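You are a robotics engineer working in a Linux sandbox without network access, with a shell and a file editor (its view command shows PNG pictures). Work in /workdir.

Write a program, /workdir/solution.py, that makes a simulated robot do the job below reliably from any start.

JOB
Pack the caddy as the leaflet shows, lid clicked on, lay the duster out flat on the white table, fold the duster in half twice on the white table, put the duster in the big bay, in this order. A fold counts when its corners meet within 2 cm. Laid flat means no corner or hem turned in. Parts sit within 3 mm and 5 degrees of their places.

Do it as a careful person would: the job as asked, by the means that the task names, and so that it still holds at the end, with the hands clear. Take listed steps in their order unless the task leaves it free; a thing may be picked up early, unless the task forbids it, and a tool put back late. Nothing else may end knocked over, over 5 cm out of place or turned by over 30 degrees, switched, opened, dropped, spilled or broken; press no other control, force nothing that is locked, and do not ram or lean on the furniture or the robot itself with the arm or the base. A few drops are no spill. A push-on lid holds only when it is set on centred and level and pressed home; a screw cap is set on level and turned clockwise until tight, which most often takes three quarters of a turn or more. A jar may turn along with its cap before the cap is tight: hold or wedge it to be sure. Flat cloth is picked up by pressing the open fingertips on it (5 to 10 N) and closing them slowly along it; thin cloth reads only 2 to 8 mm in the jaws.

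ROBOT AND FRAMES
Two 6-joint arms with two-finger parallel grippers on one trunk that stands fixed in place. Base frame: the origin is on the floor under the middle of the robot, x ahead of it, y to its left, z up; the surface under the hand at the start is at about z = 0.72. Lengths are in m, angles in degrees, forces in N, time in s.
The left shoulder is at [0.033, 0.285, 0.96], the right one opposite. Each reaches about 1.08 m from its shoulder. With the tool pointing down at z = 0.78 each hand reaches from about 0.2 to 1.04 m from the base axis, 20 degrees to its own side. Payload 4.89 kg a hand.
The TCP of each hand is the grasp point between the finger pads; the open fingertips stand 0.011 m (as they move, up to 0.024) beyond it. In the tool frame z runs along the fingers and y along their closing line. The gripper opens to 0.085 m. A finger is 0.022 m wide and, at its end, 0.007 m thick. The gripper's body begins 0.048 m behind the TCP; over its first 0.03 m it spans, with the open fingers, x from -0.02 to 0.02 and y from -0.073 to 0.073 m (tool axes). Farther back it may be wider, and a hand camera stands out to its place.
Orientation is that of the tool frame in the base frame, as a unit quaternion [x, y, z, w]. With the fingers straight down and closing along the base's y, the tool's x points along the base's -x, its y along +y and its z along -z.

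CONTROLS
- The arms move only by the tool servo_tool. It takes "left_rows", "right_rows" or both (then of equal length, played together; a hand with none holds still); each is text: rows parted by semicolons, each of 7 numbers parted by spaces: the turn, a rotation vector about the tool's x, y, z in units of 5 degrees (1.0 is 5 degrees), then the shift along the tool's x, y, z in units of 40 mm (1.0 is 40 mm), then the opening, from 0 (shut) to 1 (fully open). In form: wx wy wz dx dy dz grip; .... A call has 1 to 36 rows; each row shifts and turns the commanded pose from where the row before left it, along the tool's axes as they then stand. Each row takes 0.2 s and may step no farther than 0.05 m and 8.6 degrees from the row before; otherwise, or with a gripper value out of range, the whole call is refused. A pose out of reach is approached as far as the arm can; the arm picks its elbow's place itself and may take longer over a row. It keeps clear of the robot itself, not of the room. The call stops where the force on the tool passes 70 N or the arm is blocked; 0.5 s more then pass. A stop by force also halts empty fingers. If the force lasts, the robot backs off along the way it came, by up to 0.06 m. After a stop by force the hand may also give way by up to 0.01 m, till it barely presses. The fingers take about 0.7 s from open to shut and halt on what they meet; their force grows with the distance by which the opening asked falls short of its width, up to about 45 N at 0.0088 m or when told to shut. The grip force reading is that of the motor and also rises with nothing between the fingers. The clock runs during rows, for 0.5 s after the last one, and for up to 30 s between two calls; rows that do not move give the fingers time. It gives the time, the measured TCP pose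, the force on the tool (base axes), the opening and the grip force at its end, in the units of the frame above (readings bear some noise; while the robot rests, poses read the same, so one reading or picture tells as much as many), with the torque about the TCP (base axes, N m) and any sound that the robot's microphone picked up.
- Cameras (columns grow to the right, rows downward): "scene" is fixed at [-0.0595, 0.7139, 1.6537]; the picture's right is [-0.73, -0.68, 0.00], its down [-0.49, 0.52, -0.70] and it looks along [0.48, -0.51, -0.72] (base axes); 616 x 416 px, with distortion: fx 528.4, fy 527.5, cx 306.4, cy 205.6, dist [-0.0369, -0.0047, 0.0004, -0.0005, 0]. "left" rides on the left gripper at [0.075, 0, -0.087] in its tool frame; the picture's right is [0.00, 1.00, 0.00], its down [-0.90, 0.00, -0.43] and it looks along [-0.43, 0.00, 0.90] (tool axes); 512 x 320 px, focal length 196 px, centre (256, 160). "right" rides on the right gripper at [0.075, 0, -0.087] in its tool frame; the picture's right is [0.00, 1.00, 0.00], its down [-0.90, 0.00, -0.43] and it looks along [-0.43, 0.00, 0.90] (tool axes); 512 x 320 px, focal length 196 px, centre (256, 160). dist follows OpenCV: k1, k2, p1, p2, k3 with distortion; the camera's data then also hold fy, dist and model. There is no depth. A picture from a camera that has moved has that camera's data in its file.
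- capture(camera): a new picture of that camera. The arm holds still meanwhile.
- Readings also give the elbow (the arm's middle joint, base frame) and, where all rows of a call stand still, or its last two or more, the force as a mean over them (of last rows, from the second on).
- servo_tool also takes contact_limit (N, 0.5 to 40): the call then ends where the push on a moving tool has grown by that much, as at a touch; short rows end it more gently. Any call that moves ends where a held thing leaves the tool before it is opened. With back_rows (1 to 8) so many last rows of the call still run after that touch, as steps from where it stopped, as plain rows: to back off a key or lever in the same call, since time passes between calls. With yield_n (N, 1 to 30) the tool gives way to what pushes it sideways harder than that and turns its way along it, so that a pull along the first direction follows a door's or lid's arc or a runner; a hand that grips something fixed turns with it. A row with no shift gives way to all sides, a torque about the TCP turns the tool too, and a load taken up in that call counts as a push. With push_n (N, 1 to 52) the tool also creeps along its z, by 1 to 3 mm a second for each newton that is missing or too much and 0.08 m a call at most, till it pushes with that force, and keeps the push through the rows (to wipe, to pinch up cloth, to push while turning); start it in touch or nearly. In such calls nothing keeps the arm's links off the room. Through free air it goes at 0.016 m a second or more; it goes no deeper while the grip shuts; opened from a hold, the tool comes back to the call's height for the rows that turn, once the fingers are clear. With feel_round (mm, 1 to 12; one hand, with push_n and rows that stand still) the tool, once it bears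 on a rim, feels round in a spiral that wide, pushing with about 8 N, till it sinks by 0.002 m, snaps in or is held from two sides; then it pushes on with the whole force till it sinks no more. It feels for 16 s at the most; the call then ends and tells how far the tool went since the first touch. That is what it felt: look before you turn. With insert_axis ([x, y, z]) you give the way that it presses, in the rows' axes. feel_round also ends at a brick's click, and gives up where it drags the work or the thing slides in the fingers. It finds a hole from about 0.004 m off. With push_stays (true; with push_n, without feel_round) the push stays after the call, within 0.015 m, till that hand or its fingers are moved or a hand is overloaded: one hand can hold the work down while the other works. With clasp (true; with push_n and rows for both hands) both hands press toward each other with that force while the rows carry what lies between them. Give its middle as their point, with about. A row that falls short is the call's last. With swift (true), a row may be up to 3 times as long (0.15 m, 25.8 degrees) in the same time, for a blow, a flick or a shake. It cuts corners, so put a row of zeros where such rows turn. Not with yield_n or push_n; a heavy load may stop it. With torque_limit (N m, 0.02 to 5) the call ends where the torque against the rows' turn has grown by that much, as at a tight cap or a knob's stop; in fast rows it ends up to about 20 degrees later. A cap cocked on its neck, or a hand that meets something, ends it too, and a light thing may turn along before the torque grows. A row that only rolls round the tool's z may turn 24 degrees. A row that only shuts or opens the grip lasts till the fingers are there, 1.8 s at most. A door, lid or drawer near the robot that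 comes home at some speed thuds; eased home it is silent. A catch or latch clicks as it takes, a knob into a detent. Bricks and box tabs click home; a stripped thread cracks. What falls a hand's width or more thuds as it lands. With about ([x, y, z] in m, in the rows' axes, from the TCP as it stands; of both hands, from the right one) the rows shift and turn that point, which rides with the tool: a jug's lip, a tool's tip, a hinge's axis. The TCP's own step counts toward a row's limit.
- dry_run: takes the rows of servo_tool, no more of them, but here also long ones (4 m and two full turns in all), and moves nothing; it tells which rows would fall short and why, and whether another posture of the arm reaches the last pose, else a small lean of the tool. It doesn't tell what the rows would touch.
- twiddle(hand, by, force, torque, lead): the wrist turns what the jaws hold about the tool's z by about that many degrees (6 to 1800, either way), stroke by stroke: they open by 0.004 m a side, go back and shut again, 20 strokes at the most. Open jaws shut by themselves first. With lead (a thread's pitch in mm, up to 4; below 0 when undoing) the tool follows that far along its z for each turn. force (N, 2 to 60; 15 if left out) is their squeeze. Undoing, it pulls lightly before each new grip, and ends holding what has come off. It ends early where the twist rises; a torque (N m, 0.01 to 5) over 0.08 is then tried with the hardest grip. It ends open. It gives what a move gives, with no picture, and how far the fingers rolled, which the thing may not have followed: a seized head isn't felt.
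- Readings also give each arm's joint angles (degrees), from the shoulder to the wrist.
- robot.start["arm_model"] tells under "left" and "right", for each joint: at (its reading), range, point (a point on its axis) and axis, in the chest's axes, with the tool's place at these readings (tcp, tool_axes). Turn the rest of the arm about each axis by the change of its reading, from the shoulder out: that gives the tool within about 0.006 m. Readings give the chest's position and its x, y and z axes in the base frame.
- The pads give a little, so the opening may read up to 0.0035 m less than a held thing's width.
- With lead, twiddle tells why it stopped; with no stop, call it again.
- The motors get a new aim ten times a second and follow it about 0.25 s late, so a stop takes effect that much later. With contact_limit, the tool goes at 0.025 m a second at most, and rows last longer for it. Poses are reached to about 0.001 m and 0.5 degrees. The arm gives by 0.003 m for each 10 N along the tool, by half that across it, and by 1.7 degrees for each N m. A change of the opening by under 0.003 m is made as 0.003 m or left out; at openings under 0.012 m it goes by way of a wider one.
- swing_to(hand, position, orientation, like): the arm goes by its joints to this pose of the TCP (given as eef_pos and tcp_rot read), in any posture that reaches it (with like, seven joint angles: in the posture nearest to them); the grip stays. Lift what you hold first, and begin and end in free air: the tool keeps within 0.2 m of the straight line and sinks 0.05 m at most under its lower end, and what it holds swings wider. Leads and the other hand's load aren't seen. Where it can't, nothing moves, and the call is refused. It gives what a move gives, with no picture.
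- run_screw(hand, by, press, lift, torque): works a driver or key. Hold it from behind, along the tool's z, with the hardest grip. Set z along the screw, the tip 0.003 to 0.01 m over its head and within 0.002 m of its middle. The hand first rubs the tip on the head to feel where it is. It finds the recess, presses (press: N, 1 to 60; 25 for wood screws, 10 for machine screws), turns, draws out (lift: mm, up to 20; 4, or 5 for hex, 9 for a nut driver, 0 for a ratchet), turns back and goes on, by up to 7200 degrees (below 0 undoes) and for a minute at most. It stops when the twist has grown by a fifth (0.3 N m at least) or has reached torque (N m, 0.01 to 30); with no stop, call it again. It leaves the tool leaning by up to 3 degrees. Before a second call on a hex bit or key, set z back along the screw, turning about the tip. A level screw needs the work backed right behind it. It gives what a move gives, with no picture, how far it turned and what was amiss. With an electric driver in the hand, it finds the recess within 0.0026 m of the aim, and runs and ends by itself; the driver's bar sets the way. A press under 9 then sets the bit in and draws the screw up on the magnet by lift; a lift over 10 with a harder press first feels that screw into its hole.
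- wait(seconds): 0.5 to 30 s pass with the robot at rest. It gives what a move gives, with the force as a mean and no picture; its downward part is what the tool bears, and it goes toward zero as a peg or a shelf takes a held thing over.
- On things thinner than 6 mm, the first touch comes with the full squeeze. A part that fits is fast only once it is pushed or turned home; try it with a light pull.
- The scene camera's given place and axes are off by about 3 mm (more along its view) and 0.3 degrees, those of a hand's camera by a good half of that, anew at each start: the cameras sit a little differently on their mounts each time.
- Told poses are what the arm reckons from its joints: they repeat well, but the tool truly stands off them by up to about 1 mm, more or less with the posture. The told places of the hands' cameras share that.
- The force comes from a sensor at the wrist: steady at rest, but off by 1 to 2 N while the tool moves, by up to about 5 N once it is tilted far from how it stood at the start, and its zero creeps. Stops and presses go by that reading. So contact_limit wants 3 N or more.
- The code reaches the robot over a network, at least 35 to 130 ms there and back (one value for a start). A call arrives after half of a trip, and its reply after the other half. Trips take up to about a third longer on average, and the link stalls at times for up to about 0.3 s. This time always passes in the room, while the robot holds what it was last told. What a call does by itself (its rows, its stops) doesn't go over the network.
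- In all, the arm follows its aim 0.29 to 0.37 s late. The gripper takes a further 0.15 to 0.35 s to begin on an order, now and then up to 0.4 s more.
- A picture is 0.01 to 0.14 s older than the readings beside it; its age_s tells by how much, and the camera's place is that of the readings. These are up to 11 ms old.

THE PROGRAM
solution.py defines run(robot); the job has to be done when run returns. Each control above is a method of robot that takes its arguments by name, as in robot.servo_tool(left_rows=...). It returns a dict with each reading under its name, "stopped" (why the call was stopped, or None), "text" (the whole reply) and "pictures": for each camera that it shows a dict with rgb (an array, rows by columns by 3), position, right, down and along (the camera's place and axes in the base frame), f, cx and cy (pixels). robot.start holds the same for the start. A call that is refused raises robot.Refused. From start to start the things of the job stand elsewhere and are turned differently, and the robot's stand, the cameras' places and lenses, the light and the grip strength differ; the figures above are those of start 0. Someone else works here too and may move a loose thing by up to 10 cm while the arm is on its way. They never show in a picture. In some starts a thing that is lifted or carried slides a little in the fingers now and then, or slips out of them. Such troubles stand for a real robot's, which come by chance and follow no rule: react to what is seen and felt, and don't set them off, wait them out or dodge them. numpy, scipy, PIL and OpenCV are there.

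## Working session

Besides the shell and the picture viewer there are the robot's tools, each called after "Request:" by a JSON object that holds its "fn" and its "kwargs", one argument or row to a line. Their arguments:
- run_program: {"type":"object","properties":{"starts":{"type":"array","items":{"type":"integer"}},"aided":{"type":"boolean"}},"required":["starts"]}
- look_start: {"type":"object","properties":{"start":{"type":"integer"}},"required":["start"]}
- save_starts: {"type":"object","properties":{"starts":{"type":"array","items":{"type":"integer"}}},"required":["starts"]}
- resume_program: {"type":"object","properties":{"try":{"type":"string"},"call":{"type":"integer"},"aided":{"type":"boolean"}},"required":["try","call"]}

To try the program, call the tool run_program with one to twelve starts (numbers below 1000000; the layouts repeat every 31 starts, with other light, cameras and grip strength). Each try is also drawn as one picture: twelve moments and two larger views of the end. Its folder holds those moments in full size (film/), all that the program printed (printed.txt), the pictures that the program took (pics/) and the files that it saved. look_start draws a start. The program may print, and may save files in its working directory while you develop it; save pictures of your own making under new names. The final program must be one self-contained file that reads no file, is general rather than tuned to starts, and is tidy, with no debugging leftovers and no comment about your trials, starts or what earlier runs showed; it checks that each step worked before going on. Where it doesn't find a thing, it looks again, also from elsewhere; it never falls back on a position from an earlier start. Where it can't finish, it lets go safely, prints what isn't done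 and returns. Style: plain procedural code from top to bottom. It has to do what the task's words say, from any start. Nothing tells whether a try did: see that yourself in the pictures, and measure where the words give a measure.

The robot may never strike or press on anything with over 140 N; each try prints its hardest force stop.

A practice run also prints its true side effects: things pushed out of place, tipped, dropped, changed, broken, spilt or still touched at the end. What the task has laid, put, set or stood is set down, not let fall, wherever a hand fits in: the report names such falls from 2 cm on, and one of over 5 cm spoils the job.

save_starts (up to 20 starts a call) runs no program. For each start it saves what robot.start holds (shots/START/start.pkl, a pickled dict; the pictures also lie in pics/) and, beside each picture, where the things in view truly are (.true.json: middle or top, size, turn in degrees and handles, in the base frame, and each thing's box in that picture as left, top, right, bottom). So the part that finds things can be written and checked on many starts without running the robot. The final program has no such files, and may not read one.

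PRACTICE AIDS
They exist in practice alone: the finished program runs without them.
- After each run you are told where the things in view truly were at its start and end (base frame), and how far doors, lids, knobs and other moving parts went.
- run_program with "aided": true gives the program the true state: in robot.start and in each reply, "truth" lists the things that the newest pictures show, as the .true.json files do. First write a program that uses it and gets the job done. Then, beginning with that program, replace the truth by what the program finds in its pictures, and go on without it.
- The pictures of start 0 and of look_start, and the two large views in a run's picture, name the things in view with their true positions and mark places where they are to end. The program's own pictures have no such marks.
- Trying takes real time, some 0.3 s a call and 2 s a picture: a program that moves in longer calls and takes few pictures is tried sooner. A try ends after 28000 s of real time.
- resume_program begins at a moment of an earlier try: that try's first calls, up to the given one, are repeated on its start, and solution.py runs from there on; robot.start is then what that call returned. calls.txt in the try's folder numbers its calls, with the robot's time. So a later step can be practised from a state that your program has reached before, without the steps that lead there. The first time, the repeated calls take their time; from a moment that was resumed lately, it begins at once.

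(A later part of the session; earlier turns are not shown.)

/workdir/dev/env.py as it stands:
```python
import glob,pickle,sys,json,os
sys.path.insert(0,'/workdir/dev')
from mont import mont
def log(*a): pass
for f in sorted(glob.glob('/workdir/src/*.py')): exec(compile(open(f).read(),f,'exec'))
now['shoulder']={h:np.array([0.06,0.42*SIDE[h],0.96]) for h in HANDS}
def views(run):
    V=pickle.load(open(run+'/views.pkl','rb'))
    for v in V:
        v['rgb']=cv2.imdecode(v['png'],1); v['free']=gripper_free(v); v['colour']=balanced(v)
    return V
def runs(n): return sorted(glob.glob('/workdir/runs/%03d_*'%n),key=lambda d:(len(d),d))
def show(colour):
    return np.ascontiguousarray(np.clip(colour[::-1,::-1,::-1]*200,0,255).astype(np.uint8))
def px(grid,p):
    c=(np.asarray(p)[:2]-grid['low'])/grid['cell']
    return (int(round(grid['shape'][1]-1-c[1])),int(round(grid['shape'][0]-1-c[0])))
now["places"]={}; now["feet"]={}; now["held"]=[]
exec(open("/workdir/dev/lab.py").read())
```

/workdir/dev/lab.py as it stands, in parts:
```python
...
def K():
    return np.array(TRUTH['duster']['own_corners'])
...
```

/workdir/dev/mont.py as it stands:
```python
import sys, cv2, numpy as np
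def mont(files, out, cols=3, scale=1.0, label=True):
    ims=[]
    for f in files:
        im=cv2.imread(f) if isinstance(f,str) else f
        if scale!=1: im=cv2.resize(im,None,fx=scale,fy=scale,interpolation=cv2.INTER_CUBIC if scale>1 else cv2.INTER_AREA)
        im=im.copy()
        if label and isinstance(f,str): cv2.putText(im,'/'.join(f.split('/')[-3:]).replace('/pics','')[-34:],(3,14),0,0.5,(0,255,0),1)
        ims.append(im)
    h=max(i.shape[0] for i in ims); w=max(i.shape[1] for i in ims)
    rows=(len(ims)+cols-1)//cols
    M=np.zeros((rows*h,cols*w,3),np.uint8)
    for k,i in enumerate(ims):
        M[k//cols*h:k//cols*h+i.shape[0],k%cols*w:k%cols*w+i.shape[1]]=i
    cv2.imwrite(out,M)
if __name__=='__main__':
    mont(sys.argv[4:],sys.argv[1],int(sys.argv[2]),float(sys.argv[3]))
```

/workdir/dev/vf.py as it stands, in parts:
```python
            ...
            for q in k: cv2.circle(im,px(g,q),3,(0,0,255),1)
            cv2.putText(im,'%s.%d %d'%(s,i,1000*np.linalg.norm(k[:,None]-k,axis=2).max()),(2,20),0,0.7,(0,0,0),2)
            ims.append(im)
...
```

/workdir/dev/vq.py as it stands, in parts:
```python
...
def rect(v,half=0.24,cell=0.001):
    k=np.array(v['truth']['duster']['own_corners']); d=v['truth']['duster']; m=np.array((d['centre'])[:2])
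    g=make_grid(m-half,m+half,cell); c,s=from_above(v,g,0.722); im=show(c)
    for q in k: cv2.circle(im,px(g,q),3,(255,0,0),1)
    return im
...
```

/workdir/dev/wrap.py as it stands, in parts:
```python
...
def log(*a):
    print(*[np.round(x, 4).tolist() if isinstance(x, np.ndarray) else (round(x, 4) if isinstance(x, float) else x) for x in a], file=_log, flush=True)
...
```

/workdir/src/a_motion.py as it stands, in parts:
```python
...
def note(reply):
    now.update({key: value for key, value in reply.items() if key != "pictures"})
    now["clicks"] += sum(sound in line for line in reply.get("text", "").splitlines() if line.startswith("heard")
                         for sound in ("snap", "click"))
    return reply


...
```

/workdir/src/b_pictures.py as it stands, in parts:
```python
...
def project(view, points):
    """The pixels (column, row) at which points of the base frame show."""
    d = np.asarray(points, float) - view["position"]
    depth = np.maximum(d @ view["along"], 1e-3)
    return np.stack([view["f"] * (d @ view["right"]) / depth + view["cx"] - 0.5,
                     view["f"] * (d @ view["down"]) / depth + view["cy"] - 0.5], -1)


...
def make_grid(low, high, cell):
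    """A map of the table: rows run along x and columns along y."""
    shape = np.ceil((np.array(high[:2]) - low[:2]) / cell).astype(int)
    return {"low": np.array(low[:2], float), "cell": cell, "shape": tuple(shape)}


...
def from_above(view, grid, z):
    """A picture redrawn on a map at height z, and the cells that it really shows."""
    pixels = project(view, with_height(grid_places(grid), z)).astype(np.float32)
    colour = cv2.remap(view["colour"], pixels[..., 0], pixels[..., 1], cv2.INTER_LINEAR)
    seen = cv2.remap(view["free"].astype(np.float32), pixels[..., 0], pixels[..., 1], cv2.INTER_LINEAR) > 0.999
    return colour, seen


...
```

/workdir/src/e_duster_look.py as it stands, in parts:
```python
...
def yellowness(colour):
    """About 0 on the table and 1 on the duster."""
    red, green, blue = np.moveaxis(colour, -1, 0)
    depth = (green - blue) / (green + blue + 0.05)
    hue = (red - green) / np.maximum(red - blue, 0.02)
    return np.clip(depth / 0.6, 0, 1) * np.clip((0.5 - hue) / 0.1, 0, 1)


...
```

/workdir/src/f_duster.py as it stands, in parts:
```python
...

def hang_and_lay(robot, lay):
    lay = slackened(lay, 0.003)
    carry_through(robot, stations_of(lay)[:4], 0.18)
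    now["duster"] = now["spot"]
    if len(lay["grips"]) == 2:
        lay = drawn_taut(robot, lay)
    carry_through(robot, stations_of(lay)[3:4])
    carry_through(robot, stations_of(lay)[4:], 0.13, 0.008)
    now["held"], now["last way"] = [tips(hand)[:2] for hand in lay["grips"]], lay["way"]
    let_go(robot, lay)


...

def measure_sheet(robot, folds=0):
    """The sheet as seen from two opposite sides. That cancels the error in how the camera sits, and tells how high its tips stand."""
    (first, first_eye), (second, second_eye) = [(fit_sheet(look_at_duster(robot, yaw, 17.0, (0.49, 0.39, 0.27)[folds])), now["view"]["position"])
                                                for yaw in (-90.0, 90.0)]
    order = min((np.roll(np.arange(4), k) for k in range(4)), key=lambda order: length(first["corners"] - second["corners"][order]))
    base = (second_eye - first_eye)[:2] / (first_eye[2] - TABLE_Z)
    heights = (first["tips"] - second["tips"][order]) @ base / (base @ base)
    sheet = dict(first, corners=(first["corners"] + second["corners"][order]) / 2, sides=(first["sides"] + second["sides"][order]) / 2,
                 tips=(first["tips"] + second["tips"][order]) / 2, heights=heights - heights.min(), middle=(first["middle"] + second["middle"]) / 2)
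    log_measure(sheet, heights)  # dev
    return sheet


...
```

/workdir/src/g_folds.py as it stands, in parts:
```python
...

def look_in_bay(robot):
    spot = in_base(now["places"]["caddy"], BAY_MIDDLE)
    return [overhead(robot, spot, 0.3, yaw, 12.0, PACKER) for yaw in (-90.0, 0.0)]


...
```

View /workdir/view/a.png

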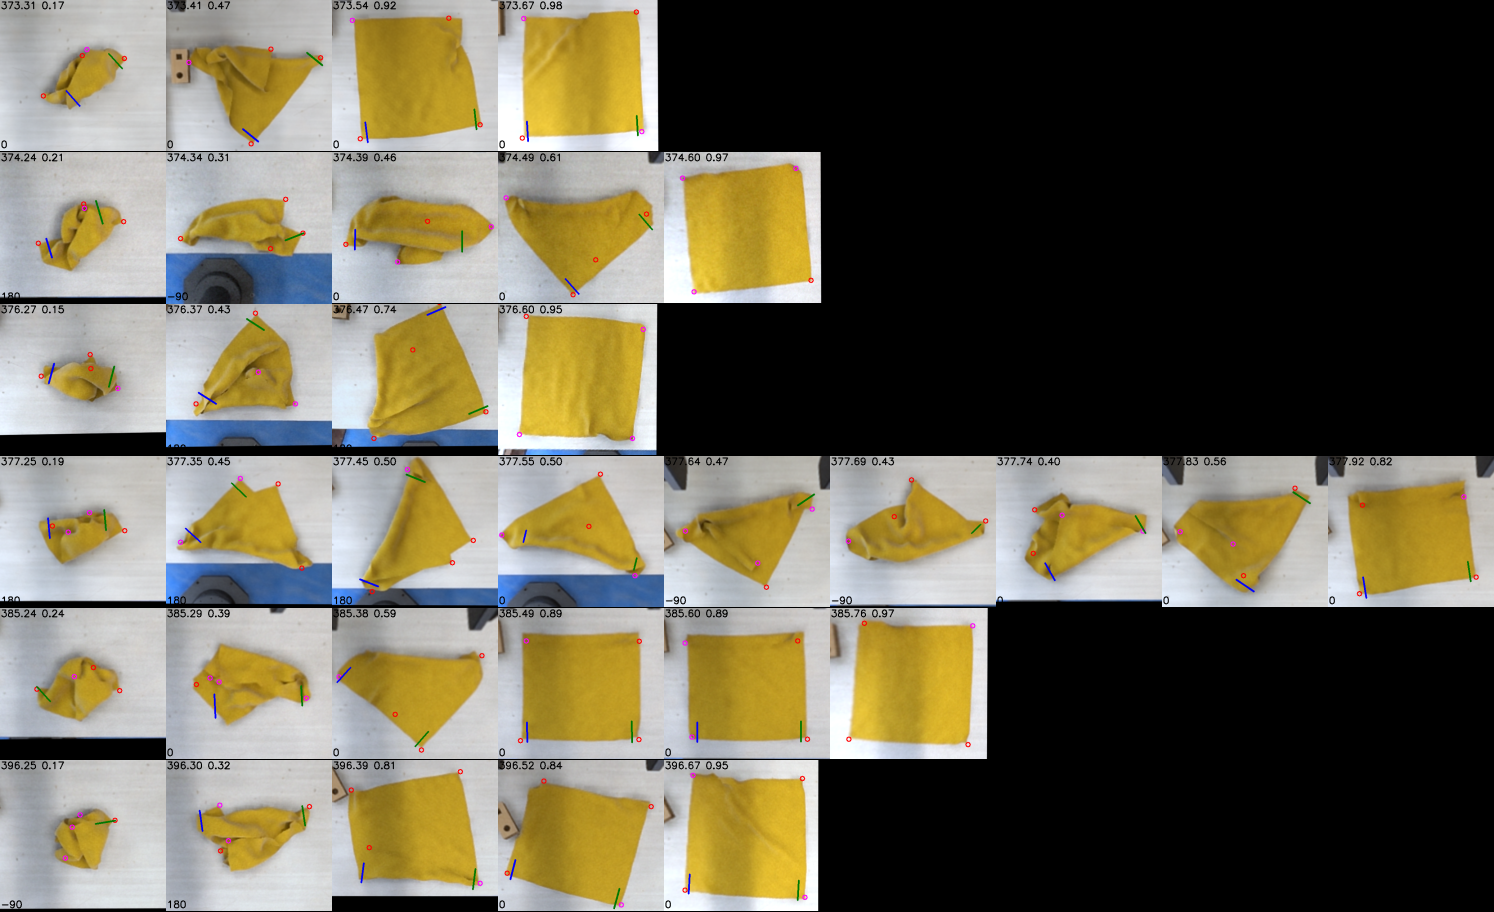

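```bash
cd /workdir/dev; cat > t.py <<'E'
from env import *
ims=[]
for s,a,b in ((396,67,80),(385,49,60)):
    V=views('/workdir/runs/075_start%d'%s)
    for i,v in list(enumerate(V))[a:b+1]:
        im=np.ascontiguousarray(v['rgb'][...,::-1]); cv2.putText(im,'%d v%d %s'%(s,i,v['who'][0]),(3,18),0,0.6,(0,0,255),2)
        if 'duster' in v['truth']:
          for q in v['truth']['duster']['own_corners']: cv2.circle(im,tuple(np.round(project(v,np.array(q))).astype(int).tolist()),3,(255,0,0),1)
        ims.append(im)
mont(ims,'/workdir/view/a.png',5,0.72)
E
python3 t.py
```

```text
(no output)
```

View /workdir/view/a.png

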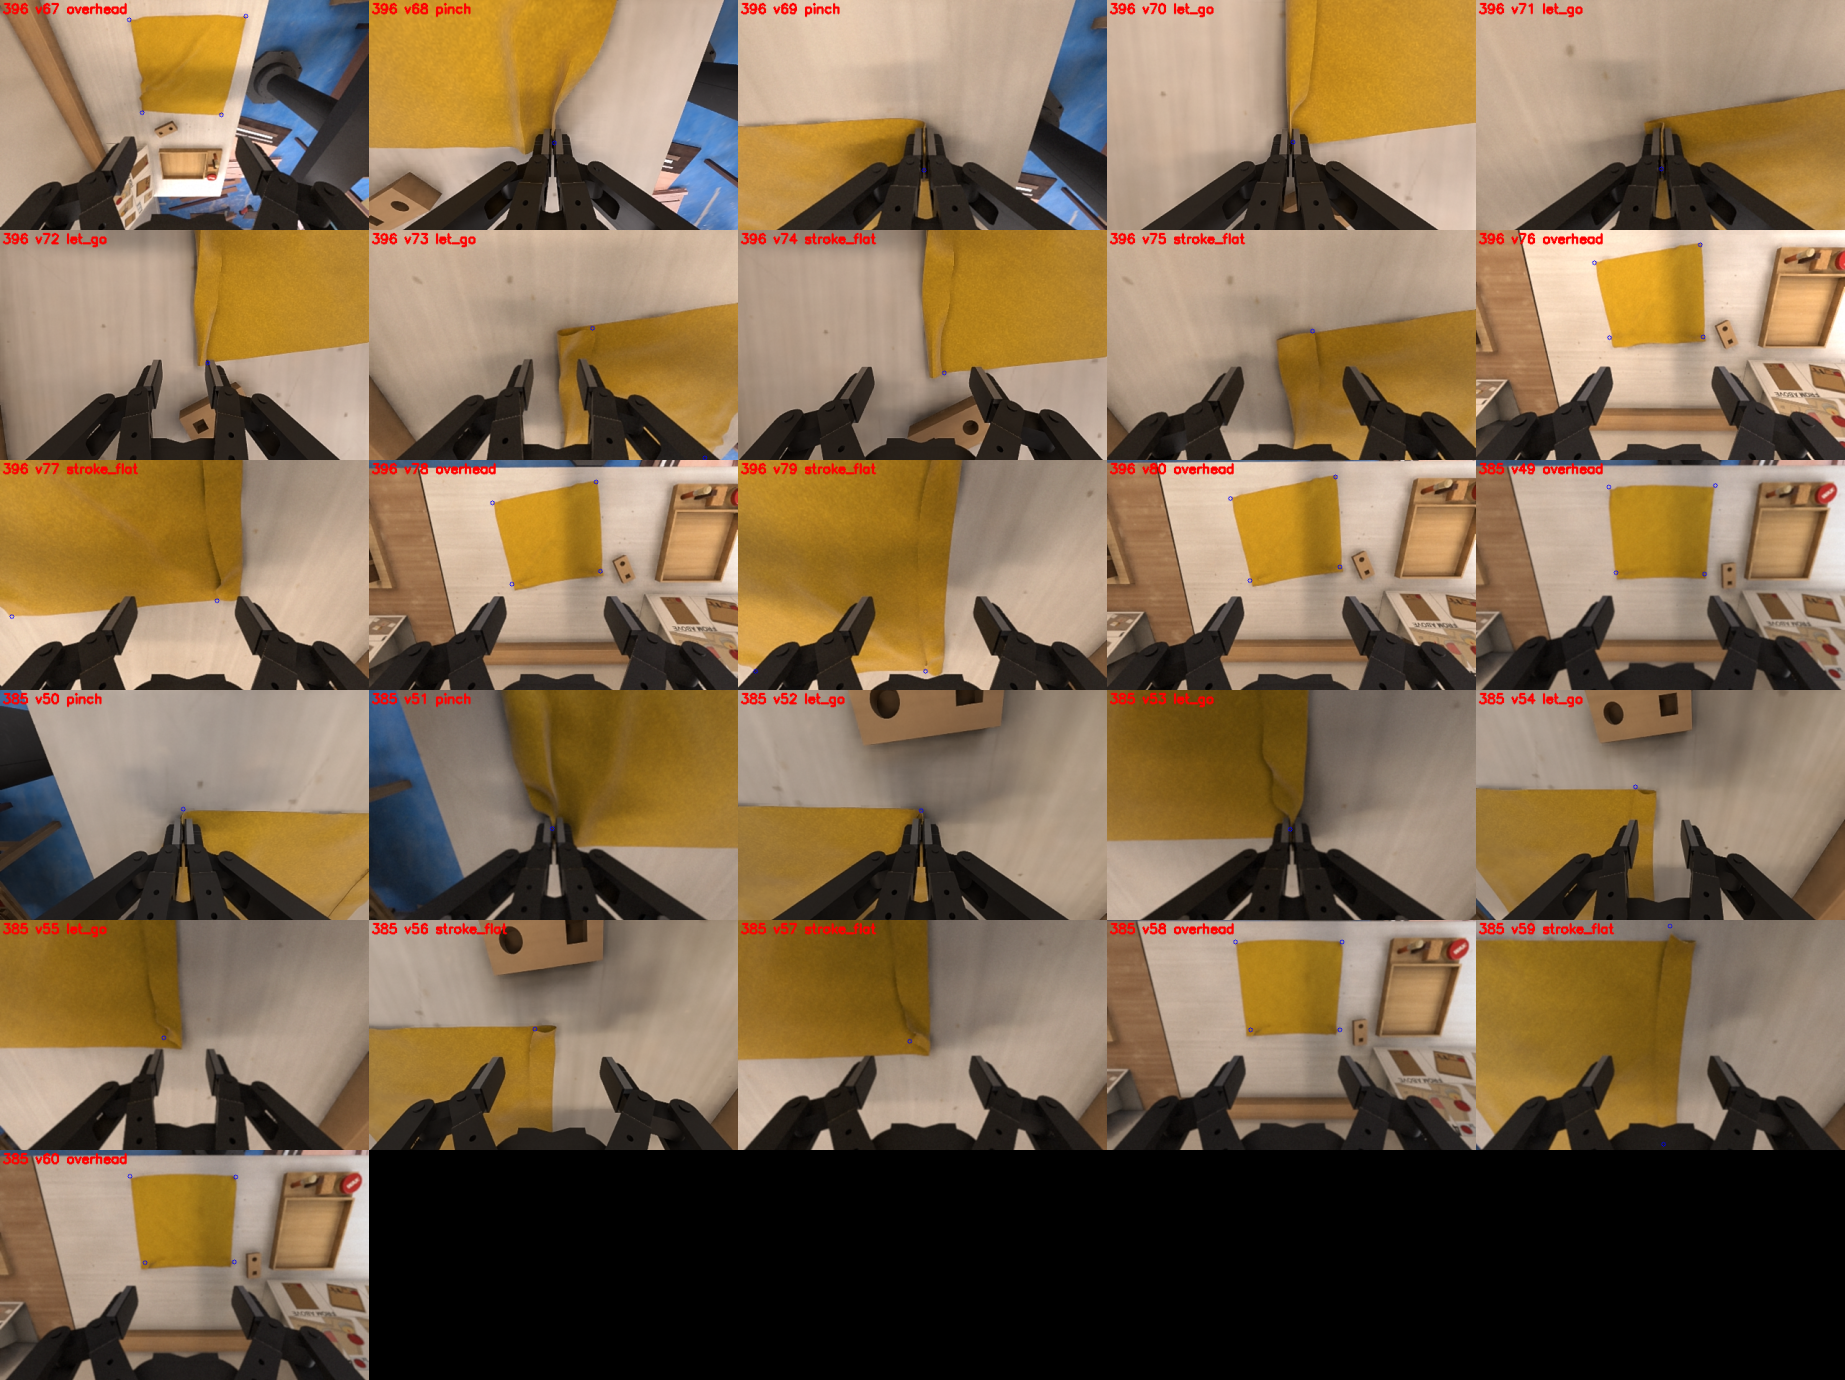

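```bash
cd /workdir; cd dev; cat > t.py <<'E'
import re,glob,numpy as np,json
# outcome of whole two-handed lays: corner travel in the strokes
rows=[]
for d in sorted(glob.glob('/workdir/runs/075_*')+glob.glob('/workdir/runs/057_*')):
    L=open(d+'/log.txt').read().split('\n'); cur=None; K=None
    for i,l in enumerate(L):
        if l.startswith('   K '): K=np.array(json.loads(l[5:l.index(']]')+2]))
        if l.startswith('LAY'):
            m=re.match(r'LAY \d+ \[([^\]]*)\].*way \[([-\d.]+)',l); note=[float(x) for x in m.group(1).split(',')] if m else []
            cur=dict(s=d[-3:],note=note,way=float(m.group(2)),w=[],span='',z=[]) if len(note)==4 and note[1]>0.28 else None
        if cur is None: continue
        if l.startswith('PINCH'): cur['w'].append(round(float(l.split()[-1])*1e4))
        if l.startswith('SPAN'): cur['span']=l.split()[2]+('T' if 'stopped' in l else '')
        if l.startswith('#') and ' let_go<' in l and 'capture' not in l and L[i+1].startswith('   K'):
            k=np.array(json.loads(L[i+1][5:L[i+1].index(']]')+2])); f=np.argsort(-k[:,0]*cur['way'])[:2]; f=f[np.argsort(-k[f,1])]; cur['f']=f; cur['k0']=k[f]
            m=re.findall(r'[LR]\d+\[([-\d.]+) [-\d.]+ [-\d.]+\|[-\d.]+ ([-\d.]+) ([-\d.]+)',l); cur['x']=[float(a[0])*1000 for a in m]; cur['lean']=[round(np.hypot(float(a[1]),float(a[2]))) for a in m]
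        if l.startswith('SHEET ') and 'k0' in cur:
            k=K[cur['f']]
            print(cur['s'],'way',int(cur['way']),'comb' if cur['note'][3]<0 else '    ',cur['w'],cur['span'],'lean',cur['lean'],'before x',[round((a-b+20*cur['way'])*cur['way']) for a,b in zip(cur['k0'][:,0],cur['x'])],'z',(cur['k0'][:,2]-720).tolist(),'moved',((k-cur['k0'])[:,0]*cur['way']).astype(int).tolist(),'z',(k[:,2]-720).tolist(),'area',l.split()[1][:4]); cur=None
E
python3 t.py
```

```text
310 way -1      [20, 20] 0.2859 lean [0, 20] before x [-20, -18] z [5, 5] moved [4, 3] z [3, 4] area 0.89
310 way -1      [24, 92] 0.2859 lean [0, 20] before x [2, -9] z [13, 3] moved [40, 46] z [18, 12] area 0.98
311 way 1 comb [24, 20] 0.2866 lean [0, 0] before x [1, 3] z [24, 8] moved [33, 6] z [16, 15] area 0.88
312 way 1 comb [20, 20] 0.2859 lean [0, 0] before x [-8, -8] z [14, 14] moved [33, 57] z [9, 1] area 0.98
313 way 1 comb [21, 21] 0.2653T lean [1, 0] before x [18, -26] z [19, 28] moved [14, 3] z [9, 31] area 0.64
313 way 1 comb [21, 25] 0.2853 lean [0, 0] before x [-13, -14] z [2, 18] moved [24, 2] z [18, 10] area 0.83
313 way 1 comb [25, 21] 0.2862 lean [0, 0] before x [-29, -13] z [3, 9] moved [22, 11] z [3, 21] area 0.87
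314 way -1      [32, 119] 0.2853 lean [0, 0] before x [51, 1] z [1, 1] moved [-6, -11] z [1, 1] area 0.30
314 way 1      [35, 32] 0.2852 lean [0, 0] before x [-17, -8] z [1, 3] moved [27, 47] z [1, 5] area 0.19
315 way -1      [23, 23] 0.286 lean [0, 0] before x [2, -18] z [26, 1] moved [35, 35] z [1, 20] area 0.65
316 way 1 comb [23, 23] 0.2863 lean [20, 0] before x [-1, 16] z [10, 15] moved [38, 12] z [1, 1] area 0.97
316 way 1 comb [20, 20] 0.2855 lean [20, 0] before x [-16, -1] z [4, 12] moved [43, 55] z [16, 1] area 0.98
317 way -1      [16, 20]  lean [0, 0] before x [-18, -59] z [1, 1] moved [-3, 35] z [1, 1] area 0.54
317 way 1 comb [116, 20]  lean [30, 0] before x [30, -78] z [24, 1] moved [61, -5] z [49, 1] area 0.64
318 way 1 comb [20, 20] 0.2861 lean [0, 0] before x [-4, 19] z [2, 1] moved [50, 18] z [7, 1] area 0.98
318 way 1 comb [109, 23] 0.2857 lean [0, 0] before x [24, -15] z [14, 7] moved [3, 64] z [1, 1] area 0.99
319 way 1 comb [20, 25] 0.2862 lean [0, 0] before x [-12, -1] z [11, 13] moved [38, 46] z [16, 1] area 0.96
320 way 1 comb [23, 29] 0.2485T lean [0, 0] before x [86, 41] z [26, 25] moved [-5, 46] z [28, 1] area 0.77
320 way 1 comb [21, 21] 0.2508T lean [0, 0] before x [38, 37] z [15, 8] moved [6, 4] z [11, 11] area 0.95
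321 way -1      [20, 20] 0.2852 lean [0, 0] before x [49, 35] z [9, 10] moved [12, 19] z [1, 1] area 0.88
321 way -1      [20, 24] 0.2706T lean [0, 0] before x [20, 22] z [17, 9] moved [8, 8] z [8, 15] area 1.0
372 way -1      [19, 19]  lean [0, 25] before x [-26, 40] z [1, 2] moved [4, 23] z [1, 1] area 0.53
372 way -1      [24, 29] 0.3043 lean [0, 15] before x [-14, 2] z [7, 18] moved [38, 73] z [17, 1] area 0.98
373 way 1 comb [20, 17] 0.2941T lean [0, 0] before x [22, 42] z [18, 11] moved [7, 0] z [9, 10] area 0.89
373 way 1 comb [23, 20]  lean [0, 0] before x [-9, -7] z [6, 10] moved [-6, -5] z [2, 12] area 0.90
373 way 1 comb [23, 23]  lean [0, 0] before x [-15, -13] z [4, 3] moved [-6, -1] z [3, 2] area 0.90
373 way 1 comb [23, 17]  lean [0, 0] before x [-13, -19] z [2, 10] moved [-4, 8] z [3, 22] area 0.90
373 way 1 comb [23, 17]  lean [0, 0] before x [14, 24] z [18, 15] moved [13, 6] z [13, 12] area 1.00
374 way 1 comb [20, 20] 0.2826T lean [0, 0] before x [-18, -2] z [2, 2] moved [38, 48] z [17, 24] area 0.98
374 way 1 comb [20, 20] 0.304 lean [1, 0] before x [20, -13] z [12, 2] moved [18, -1] z [16, 2] area 0.90
374 way 1 comb [23, 23] 0.304 lean [1, 0] before x [-17, 5] z [2, 13] moved [48, 21] z [11, 13] area 1.00
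375 way 1 comb [20, 36] 0.289T lean [0, 0] before x [-4, -11] z [1, 16] moved [19, 14] z [12, 20] area 0.73
375 way 1 comb [20, 20] 0.3024 lean [0, 0] before x [20, 23] z [19, 17] moved [9, 6] z [14, 9] area 1.00
376 way -1      [21, 21] 0.3036 lean [0, 0] before x [-19, -8] z [2, 8] moved [-3, 53] z [2, 1] area 0.87
376 way 1 comb [24, 24] 0.3044 lean [0, 0] before x [-18, -14] z [6, 8] moved [1, 6] z [6, 12] area 0.89
377 way -1      [19, 29]  lean [0, 0] before x [-13, 13] z [18, 25] moved [-3, 84] z [17, 22] area 0.48
377 way 1 comb [24, 19]  lean [0, 0] before x [-28, -20] z [26, 12] moved [10, 62] z [23, 5] area 0.45
377 way 1      [19, 19] 0.3034 lean [0, 0] before x [-30, 54] z [24, 1] moved [-2, 36] z [21, 2] area 0.54
377 way 1 comb [24, 29] 0.3033 lean [0, 0] before x [-18, 19] z [1, 1] moved [36, 20] z [1, 13] area 0.81
379 way 1 comb [30, 19] 0.3042 lean [15, 0] before x [-48, -3] z [2, 6] moved [4, 15] z [2, 12] area 0.77
379 way 1 comb [19, 22] 0.303 lean [15, 0] before x [-16, 0] z [4, 28] moved [-1, 17] z [1, 19] area 0.88
385 way 1 comb [24, 24] 0.2881T lean [0, 0] before x [-2, -13] z [14, 5] moved [0, 9] z [14, 3] area 0.85
385 way 1 comb [21, 24] 0.3043 lean [0, 0] before x [-10, -6] z [2, 3] moved [3, 2] z [19, 3] area 0.85
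385 way 1 comb [24, 105] 0.3034 lean [0, 0] before x [0, -9] z [12, 1] moved [-2, 3] z [12, 2] area 0.85
388 way 1 comb [23, 16]  lean [15, 0] before x [-22, -39] z [16, 2] moved [66, -12] z [6, 2] area 0.86
396 way -1      [24, 24] 0.3034 lean [0, 0] before x [-47, -8] z [8, 11] moved [7, 68] z [2, 15] area 0.81
396 way 1 comb [24, 24]  lean [25, 0] before x [37, 14] z [1, 1] moved [2, -1] z [1, 1] area 0.84
396 way 1 comb [21, 18] 0.3041 lean [22, 0] before x [-18, 46] z [1, 1] moved [7, 1] z [5, 1] area 0.92
396 way 1 comb [21, 18]  lean [20, 0] before x [-11, -30] z [4, 2] moved [-4, 17] z [2, 8] area 0.86
396 way 1 comb [21, 21] 0.3036 lean [20, 0] before x [-12, -16] z [1, 17] moved [-9, 17] z [2, 6] area 0.91
```

```bash
cd /workdir/dev; cat > t.py <<'E'
from env import *
ims=[]
for run,s,which in (('075',373,(-1,-2)),('075',374,(-1,)),('075',375,(-1,)),('057',316,(-1,)),('057',318,(-1,)),('075',372,(2,))):
    V=views('/workdir/runs/%s_start%d'%(run,s))
    idx=[i for i,v in enumerate(V) if v['who'][0]=='let_go' and 'hang_and_lay' in v['who'] and V[i-1]['who'][0]!='let_go']
    for w in which:
      for i in np.array([0,1,2,3,4,5])+idx[w]:
        v=V[i]
        im=np.ascontiguousarray(v['rgb'][...,::-1]); 
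        if 'duster' in v['truth']:
          for q in v['truth']['duster']['own_corners']: cv2.circle(im,tuple(np.round(project(v,np.array(q))).astype(int).tolist()),3,(255,0,0),1)
        im=np.ascontiguousarray(im[:250,106:406]); cv2.putText(im,'%d v%d %s'%(s,i,v['who'][0]),(3,18),0,0.6,(0,0,255),2)
        ims.append(im)
mont(ims,'/workdir/view/a.png',6,0.85)
E
python3 t.py
```

```text
(no output)
```

View /workdir/view/a.png

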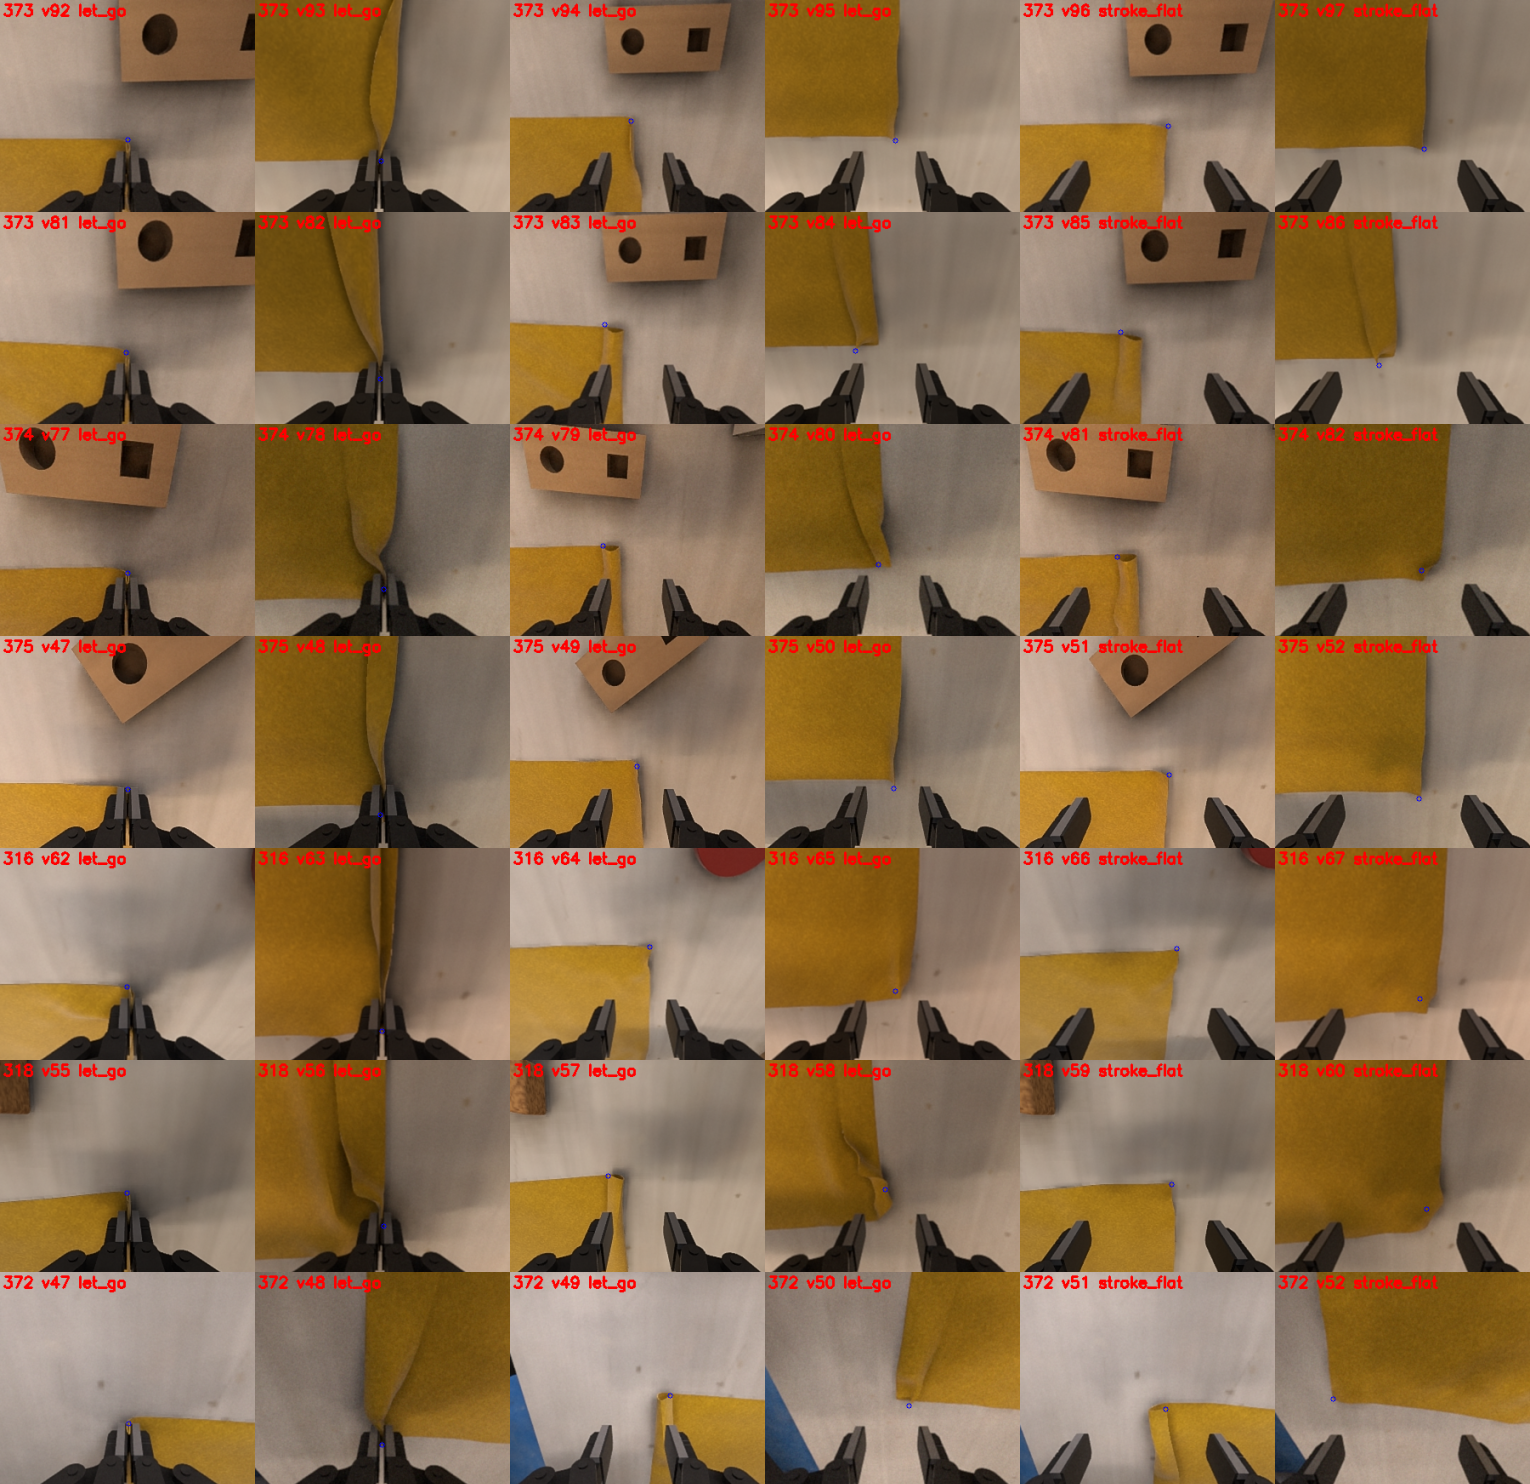

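```bash
cd /workdir; for d in runs/075_* runs/057_*; do grep -E "^(SHEET2 (0\.9|1\.)|UNCURL|SQUARE)" $d/log.txt | sed -E 's/^SHEET2 ([0-9.]{4})[0-9]* \[[^]]*\] (\[[^]]*\]) h (\[[^]]*\]) true (\[[^]]*\]).*/S h\3 t\4/; s/\.0([],])/\1/g; s/, / /g; s/^UNCURL/U/; s/ aside.* aim/ aim/; s/ top.*//' | tr '\n' '|' | sed "s/^/${d: -3} /"; echo; done | grep . | cut -c1-420
```

```text
372 S h[-1 -2 -0 5] t[1 1 4 17]|
373 S h[-12 -4 -6 -5] t[1 8 1 11]|S h[-12 -4 -2 -5] t[1 9 12 13]|U 0 1 z 12 4 out 6 aim 6|S h[-11 -6 -6 -5] t[1 9 4 12]|SQUARE 0.0099|S h[-12 -3 -7 -4] t[1 9 4 12]|
374 S h[-4 -7 9 -3] t[8 1 24 17]|U 0 1 z 24 19 out 1 aim 13|S h[-4 -10 -3 -3] t[8 1 19 17]|S h[-4 -9 -3 -3] t[5 1 13 11]|U 1 1 z 13 20 out 8 aim 15|S h[-2 -8 -2 -4] t[6 1 20 9]|
375 S h[-9 -7 -2 -10] t[5 9 14 1]|
376 S h[-11 -0 -13 -5] t[16 13 1 9]|U 0 3 z 13 9 out 7 aim 11|S h[-6 -7 -14 -2] t[16 9 1 10]|U 0 1 z 10 1 out 3 aim 3|S h[-7 -6 -12 -11] t[16 10 1 1]|
379 S h[-8 -5 2 -2] t[1 3 16 10]|U 1 3 z 16 1 out 16 aim 3|S h[-9 -6 -8 -2] t[1 3 1 10]|SQUARE 0.0116|S h[-8 -5 -8 -3] t[1 2 1 10]|
380 S h[-4 -2 11 -8] t[1 8 21 1]|U 0 3 z 21 1 out 10 aim 10|S h[-4 -0 -6 -7] t[1 8 1 1]|SQUARE 0.0134|S h[-3 -3 -4 -8] t[1 7 1 1]|
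385 S h[2 8 11 5] t[1 12 1 1]|U 1 3 z 1 3 out 3 aim -8|S h[1 7 10 3] t[3 12 1 1]|U 0 1 z 1 1 out 15 aim 7|S h[3 7 1 4] t[3 11 1 1]|
388 S h[-2 3 6 -3] t[1 22 12 1]|U 1 1 z 22 16 out 14 aim 8|S h[-2 5 8 -3] t[1 16 12 1]|U 0 2 z 12 1 out 6 aim 4|S h[-3 6 -3 -5] t[1 16 1 1]|U 0 1 z 16 12 out 8 aim 7|S h[-3 3 -3 -5] t[1 12 1 1]|
396 S h[-9 -13 -6 -11] t[8 3 16 1]|
310 S h[10 3 -0 -6] t[28 12 1 3]|U 1 1 z 28 23 out 13 aim 14|S h[10 3 1 -2] t[23 12 1 4]|U 2 1 z 23 15 out 4 aim -1|S h[8 3 -1 -2] t[16 13 1 2]|U 1 1 z 16 16 out 26 aim 7|S h[3 2 -2 -7] t[16 12 1 1]|
311 S h[1 -7 -4 -3] t[18 1 17 6]|U 1 1 z 18 9 out 6 aim 3|U 1 3 z 17 15 out 9 aim 3|S h[-4 -8 2 -3] t[9 1 15 6]|U 0 3 z 15 10 out 1 aim 7|S h[-3 -9 -2 -4] t[9 1 10 6]|
312 S h[-7 -7 -3 -3] t[1 2 1 9]|
313 S h[10 3 7 1] t[13 5 16 1]|U 2 3 z 13 7 out 0 aim -8|U 0 1 z 16 12 out 2 aim 13|S h[7 -0 7 -0] t[7 3 12 1]|U 0 1 z 12 12 out 1 aim 12|S h[6 0 6 -0] t[7 4 12 1]|SQUARE 0.0101|S h[8 0 7 -1] t[9 4 12 1]|
316 S h[-7 -6 7 -10] t[1 1 1 1]|U 1 3 z 1 1 out 1 aim 17|S h[-6 -8 1 -8] t[1 1 1 1]|U 1 3 z 1 1 out 4 aim 17|S h[-7 -5 -0 -9] t[1 1 1 1]|S h[-1 -18 -8 -0] t[5 12 1 16]|U 2 0 z 5 1 out -2 aim -12|U 2 3 z 12 10 out 1 aim 2|U 2 2 z 3 3 out 4 aim -15|U 1 1 z 16 8 out 5 aim 5|S h[-7 -18 -4 -4] t[1 10 3 8]|U 1 0 z 1 2 out 3 aim -3|U 0 3 z 10 11 out 1 aim 13|U 1 2 z 3 1 out 3 aim 5|U 2 1 z 9 7 out 2 aim -12|S h[-6 -17 -5 -4
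318 S h[4 16 5 3] t[1 15 1 1]|U 0 3 z 15 13 out 3 aim 17|S h[6 10 5 3] t[1 13 1 1]|U 0 3 z 13 13 out 2 aim 14|S h[6 11 5 2] t[1 13 1 1]|
319 S h[-3 -2 4 7] t[1 1 1 16]|U 0 0 z 1 1 out 8 aim -5|U 1 3 z 16 8 out 8 aim 2|S h[-1 -4 -1 2] t[1 1 1 8]|
320 S h[-11 1 -6 -8] t[1 11 11 1]|U 2 2 z 11 5 out 7 aim -8|S h[-8 -6 -5 -7] t[1 5 11 1]|SQUARE 0.0155|S h[-12 -10 -5 -7] t[1 2 11 1]|SQUARE 0.0096|S h[-10 -10 -6 -8] t[1 1 11 1]|
321 S h[24 20 9 10] t[24 21 4 8]|U 2 3 z 24 10 out -4 aim 5|U 1 2 z 20 4 out 12 aim 11|S h[12 6 8 10] t[10 4 3 8]|U 2 3 z 10 54 out 2 aim 5|S h[12 7 6 8] t[12 4 3 8]|
```

```bash
cd /workdir/dev; cat > vb.py <<'E'
from env import *
ims=[]
for d in runs(int(sys.argv[1])):
    V=views(d)
    for i,v in enumerate(V):
        if 'look_in_bay' not in v['who']: continue
        t=v['truth']['duster']; k=np.array(t['own_corners']); c=np.array(v['truth']['big bay']['top'][:2])
        g=make_grid(c-0.15,c+0.15,0.0007); col=from_above(v,g,0.729)[0]; im=show(col)
        for q in k: cv2.circle(im,px(g,q),3,(255,0,0),1)
        cv2.putText(im,'%s.%d %d'%(d[-3:],i,1000*np.linalg.norm(k[:,None]-k,axis=2).max()),(2,20),0,0.7,(0,0,0),2)
        ims.append(im)
        if 'look_in_bay' in V[i-1]['who']: ims.append(show(np.repeat(yellowness(col)[...,None],3,-1)))
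mont(ims,'/workdir/view/a.png',int(sys.argv[2]) if len(sys.argv)>2 else 3,float(sys.argv[3]) if len(sys.argv)>3 else 1.0)
E
python3 vb.py 75
```

```text
(no output)
```

View /workdir/view/a.png

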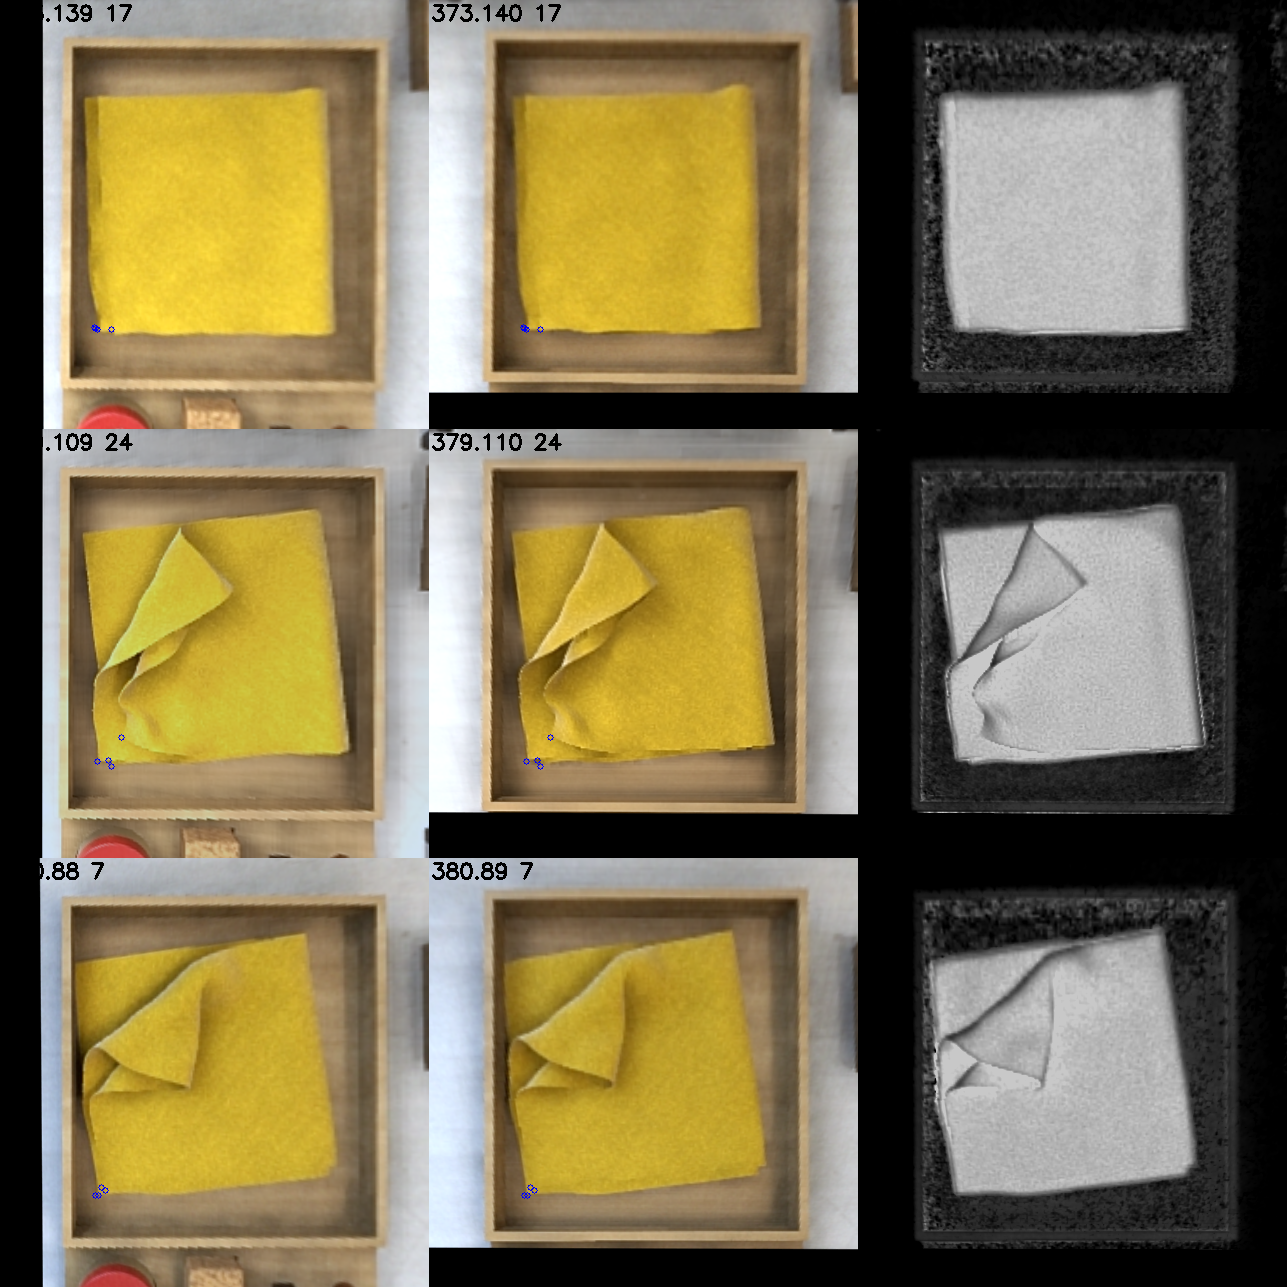

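```bash
cd /workdir/dev; cat > vg.py <<'E'
from env import *
# states after fold 2 and at the edge: vg.py run cols scale
ims=[]
for d in runs(int(sys.argv[1])):
    V=views(d)
    for i,v in enumerate(V):
        if 'duster' not in v['truth']: continue
        t=v['truth']['duster']; k=np.array(t['own_corners'])
        bay='look_in_bay' in v['who'] and 'look_in_bay' in V[i-1]['who']
        if bay or ('measure_sheet' in v['who'] and t['lies_open']<0.36 and 'measure_sheet' in V[i-1]['who'] and (i+1==len(V) or 'measure_sheet' not in V[i+1]['who'])):
            c=np.array(t['centre'][:2]); g=make_grid(c-0.135,c+0.135,0.0007)
            im=show(from_above(v,g,0.729 if bay else 0.724)[0])
            for q in k: cv2.circle(im,px(g,q),3,(255,0,0),1)
            cv2.putText(im,'%s.%d s%d t%d'%(d[-3:],i,1000*np.linalg.norm(k[:,None]-k,axis=2).max(),t['top_z']*1000-720),(2,22),0,0.8,(0,0,0),2)
            ims.append(im)
mont(ims,'/workdir/view/a.png',int(sys.argv[2]),float(sys.argv[3]))
E
python3 vg.py 75 4 0.9
```

```text
(no output)
```

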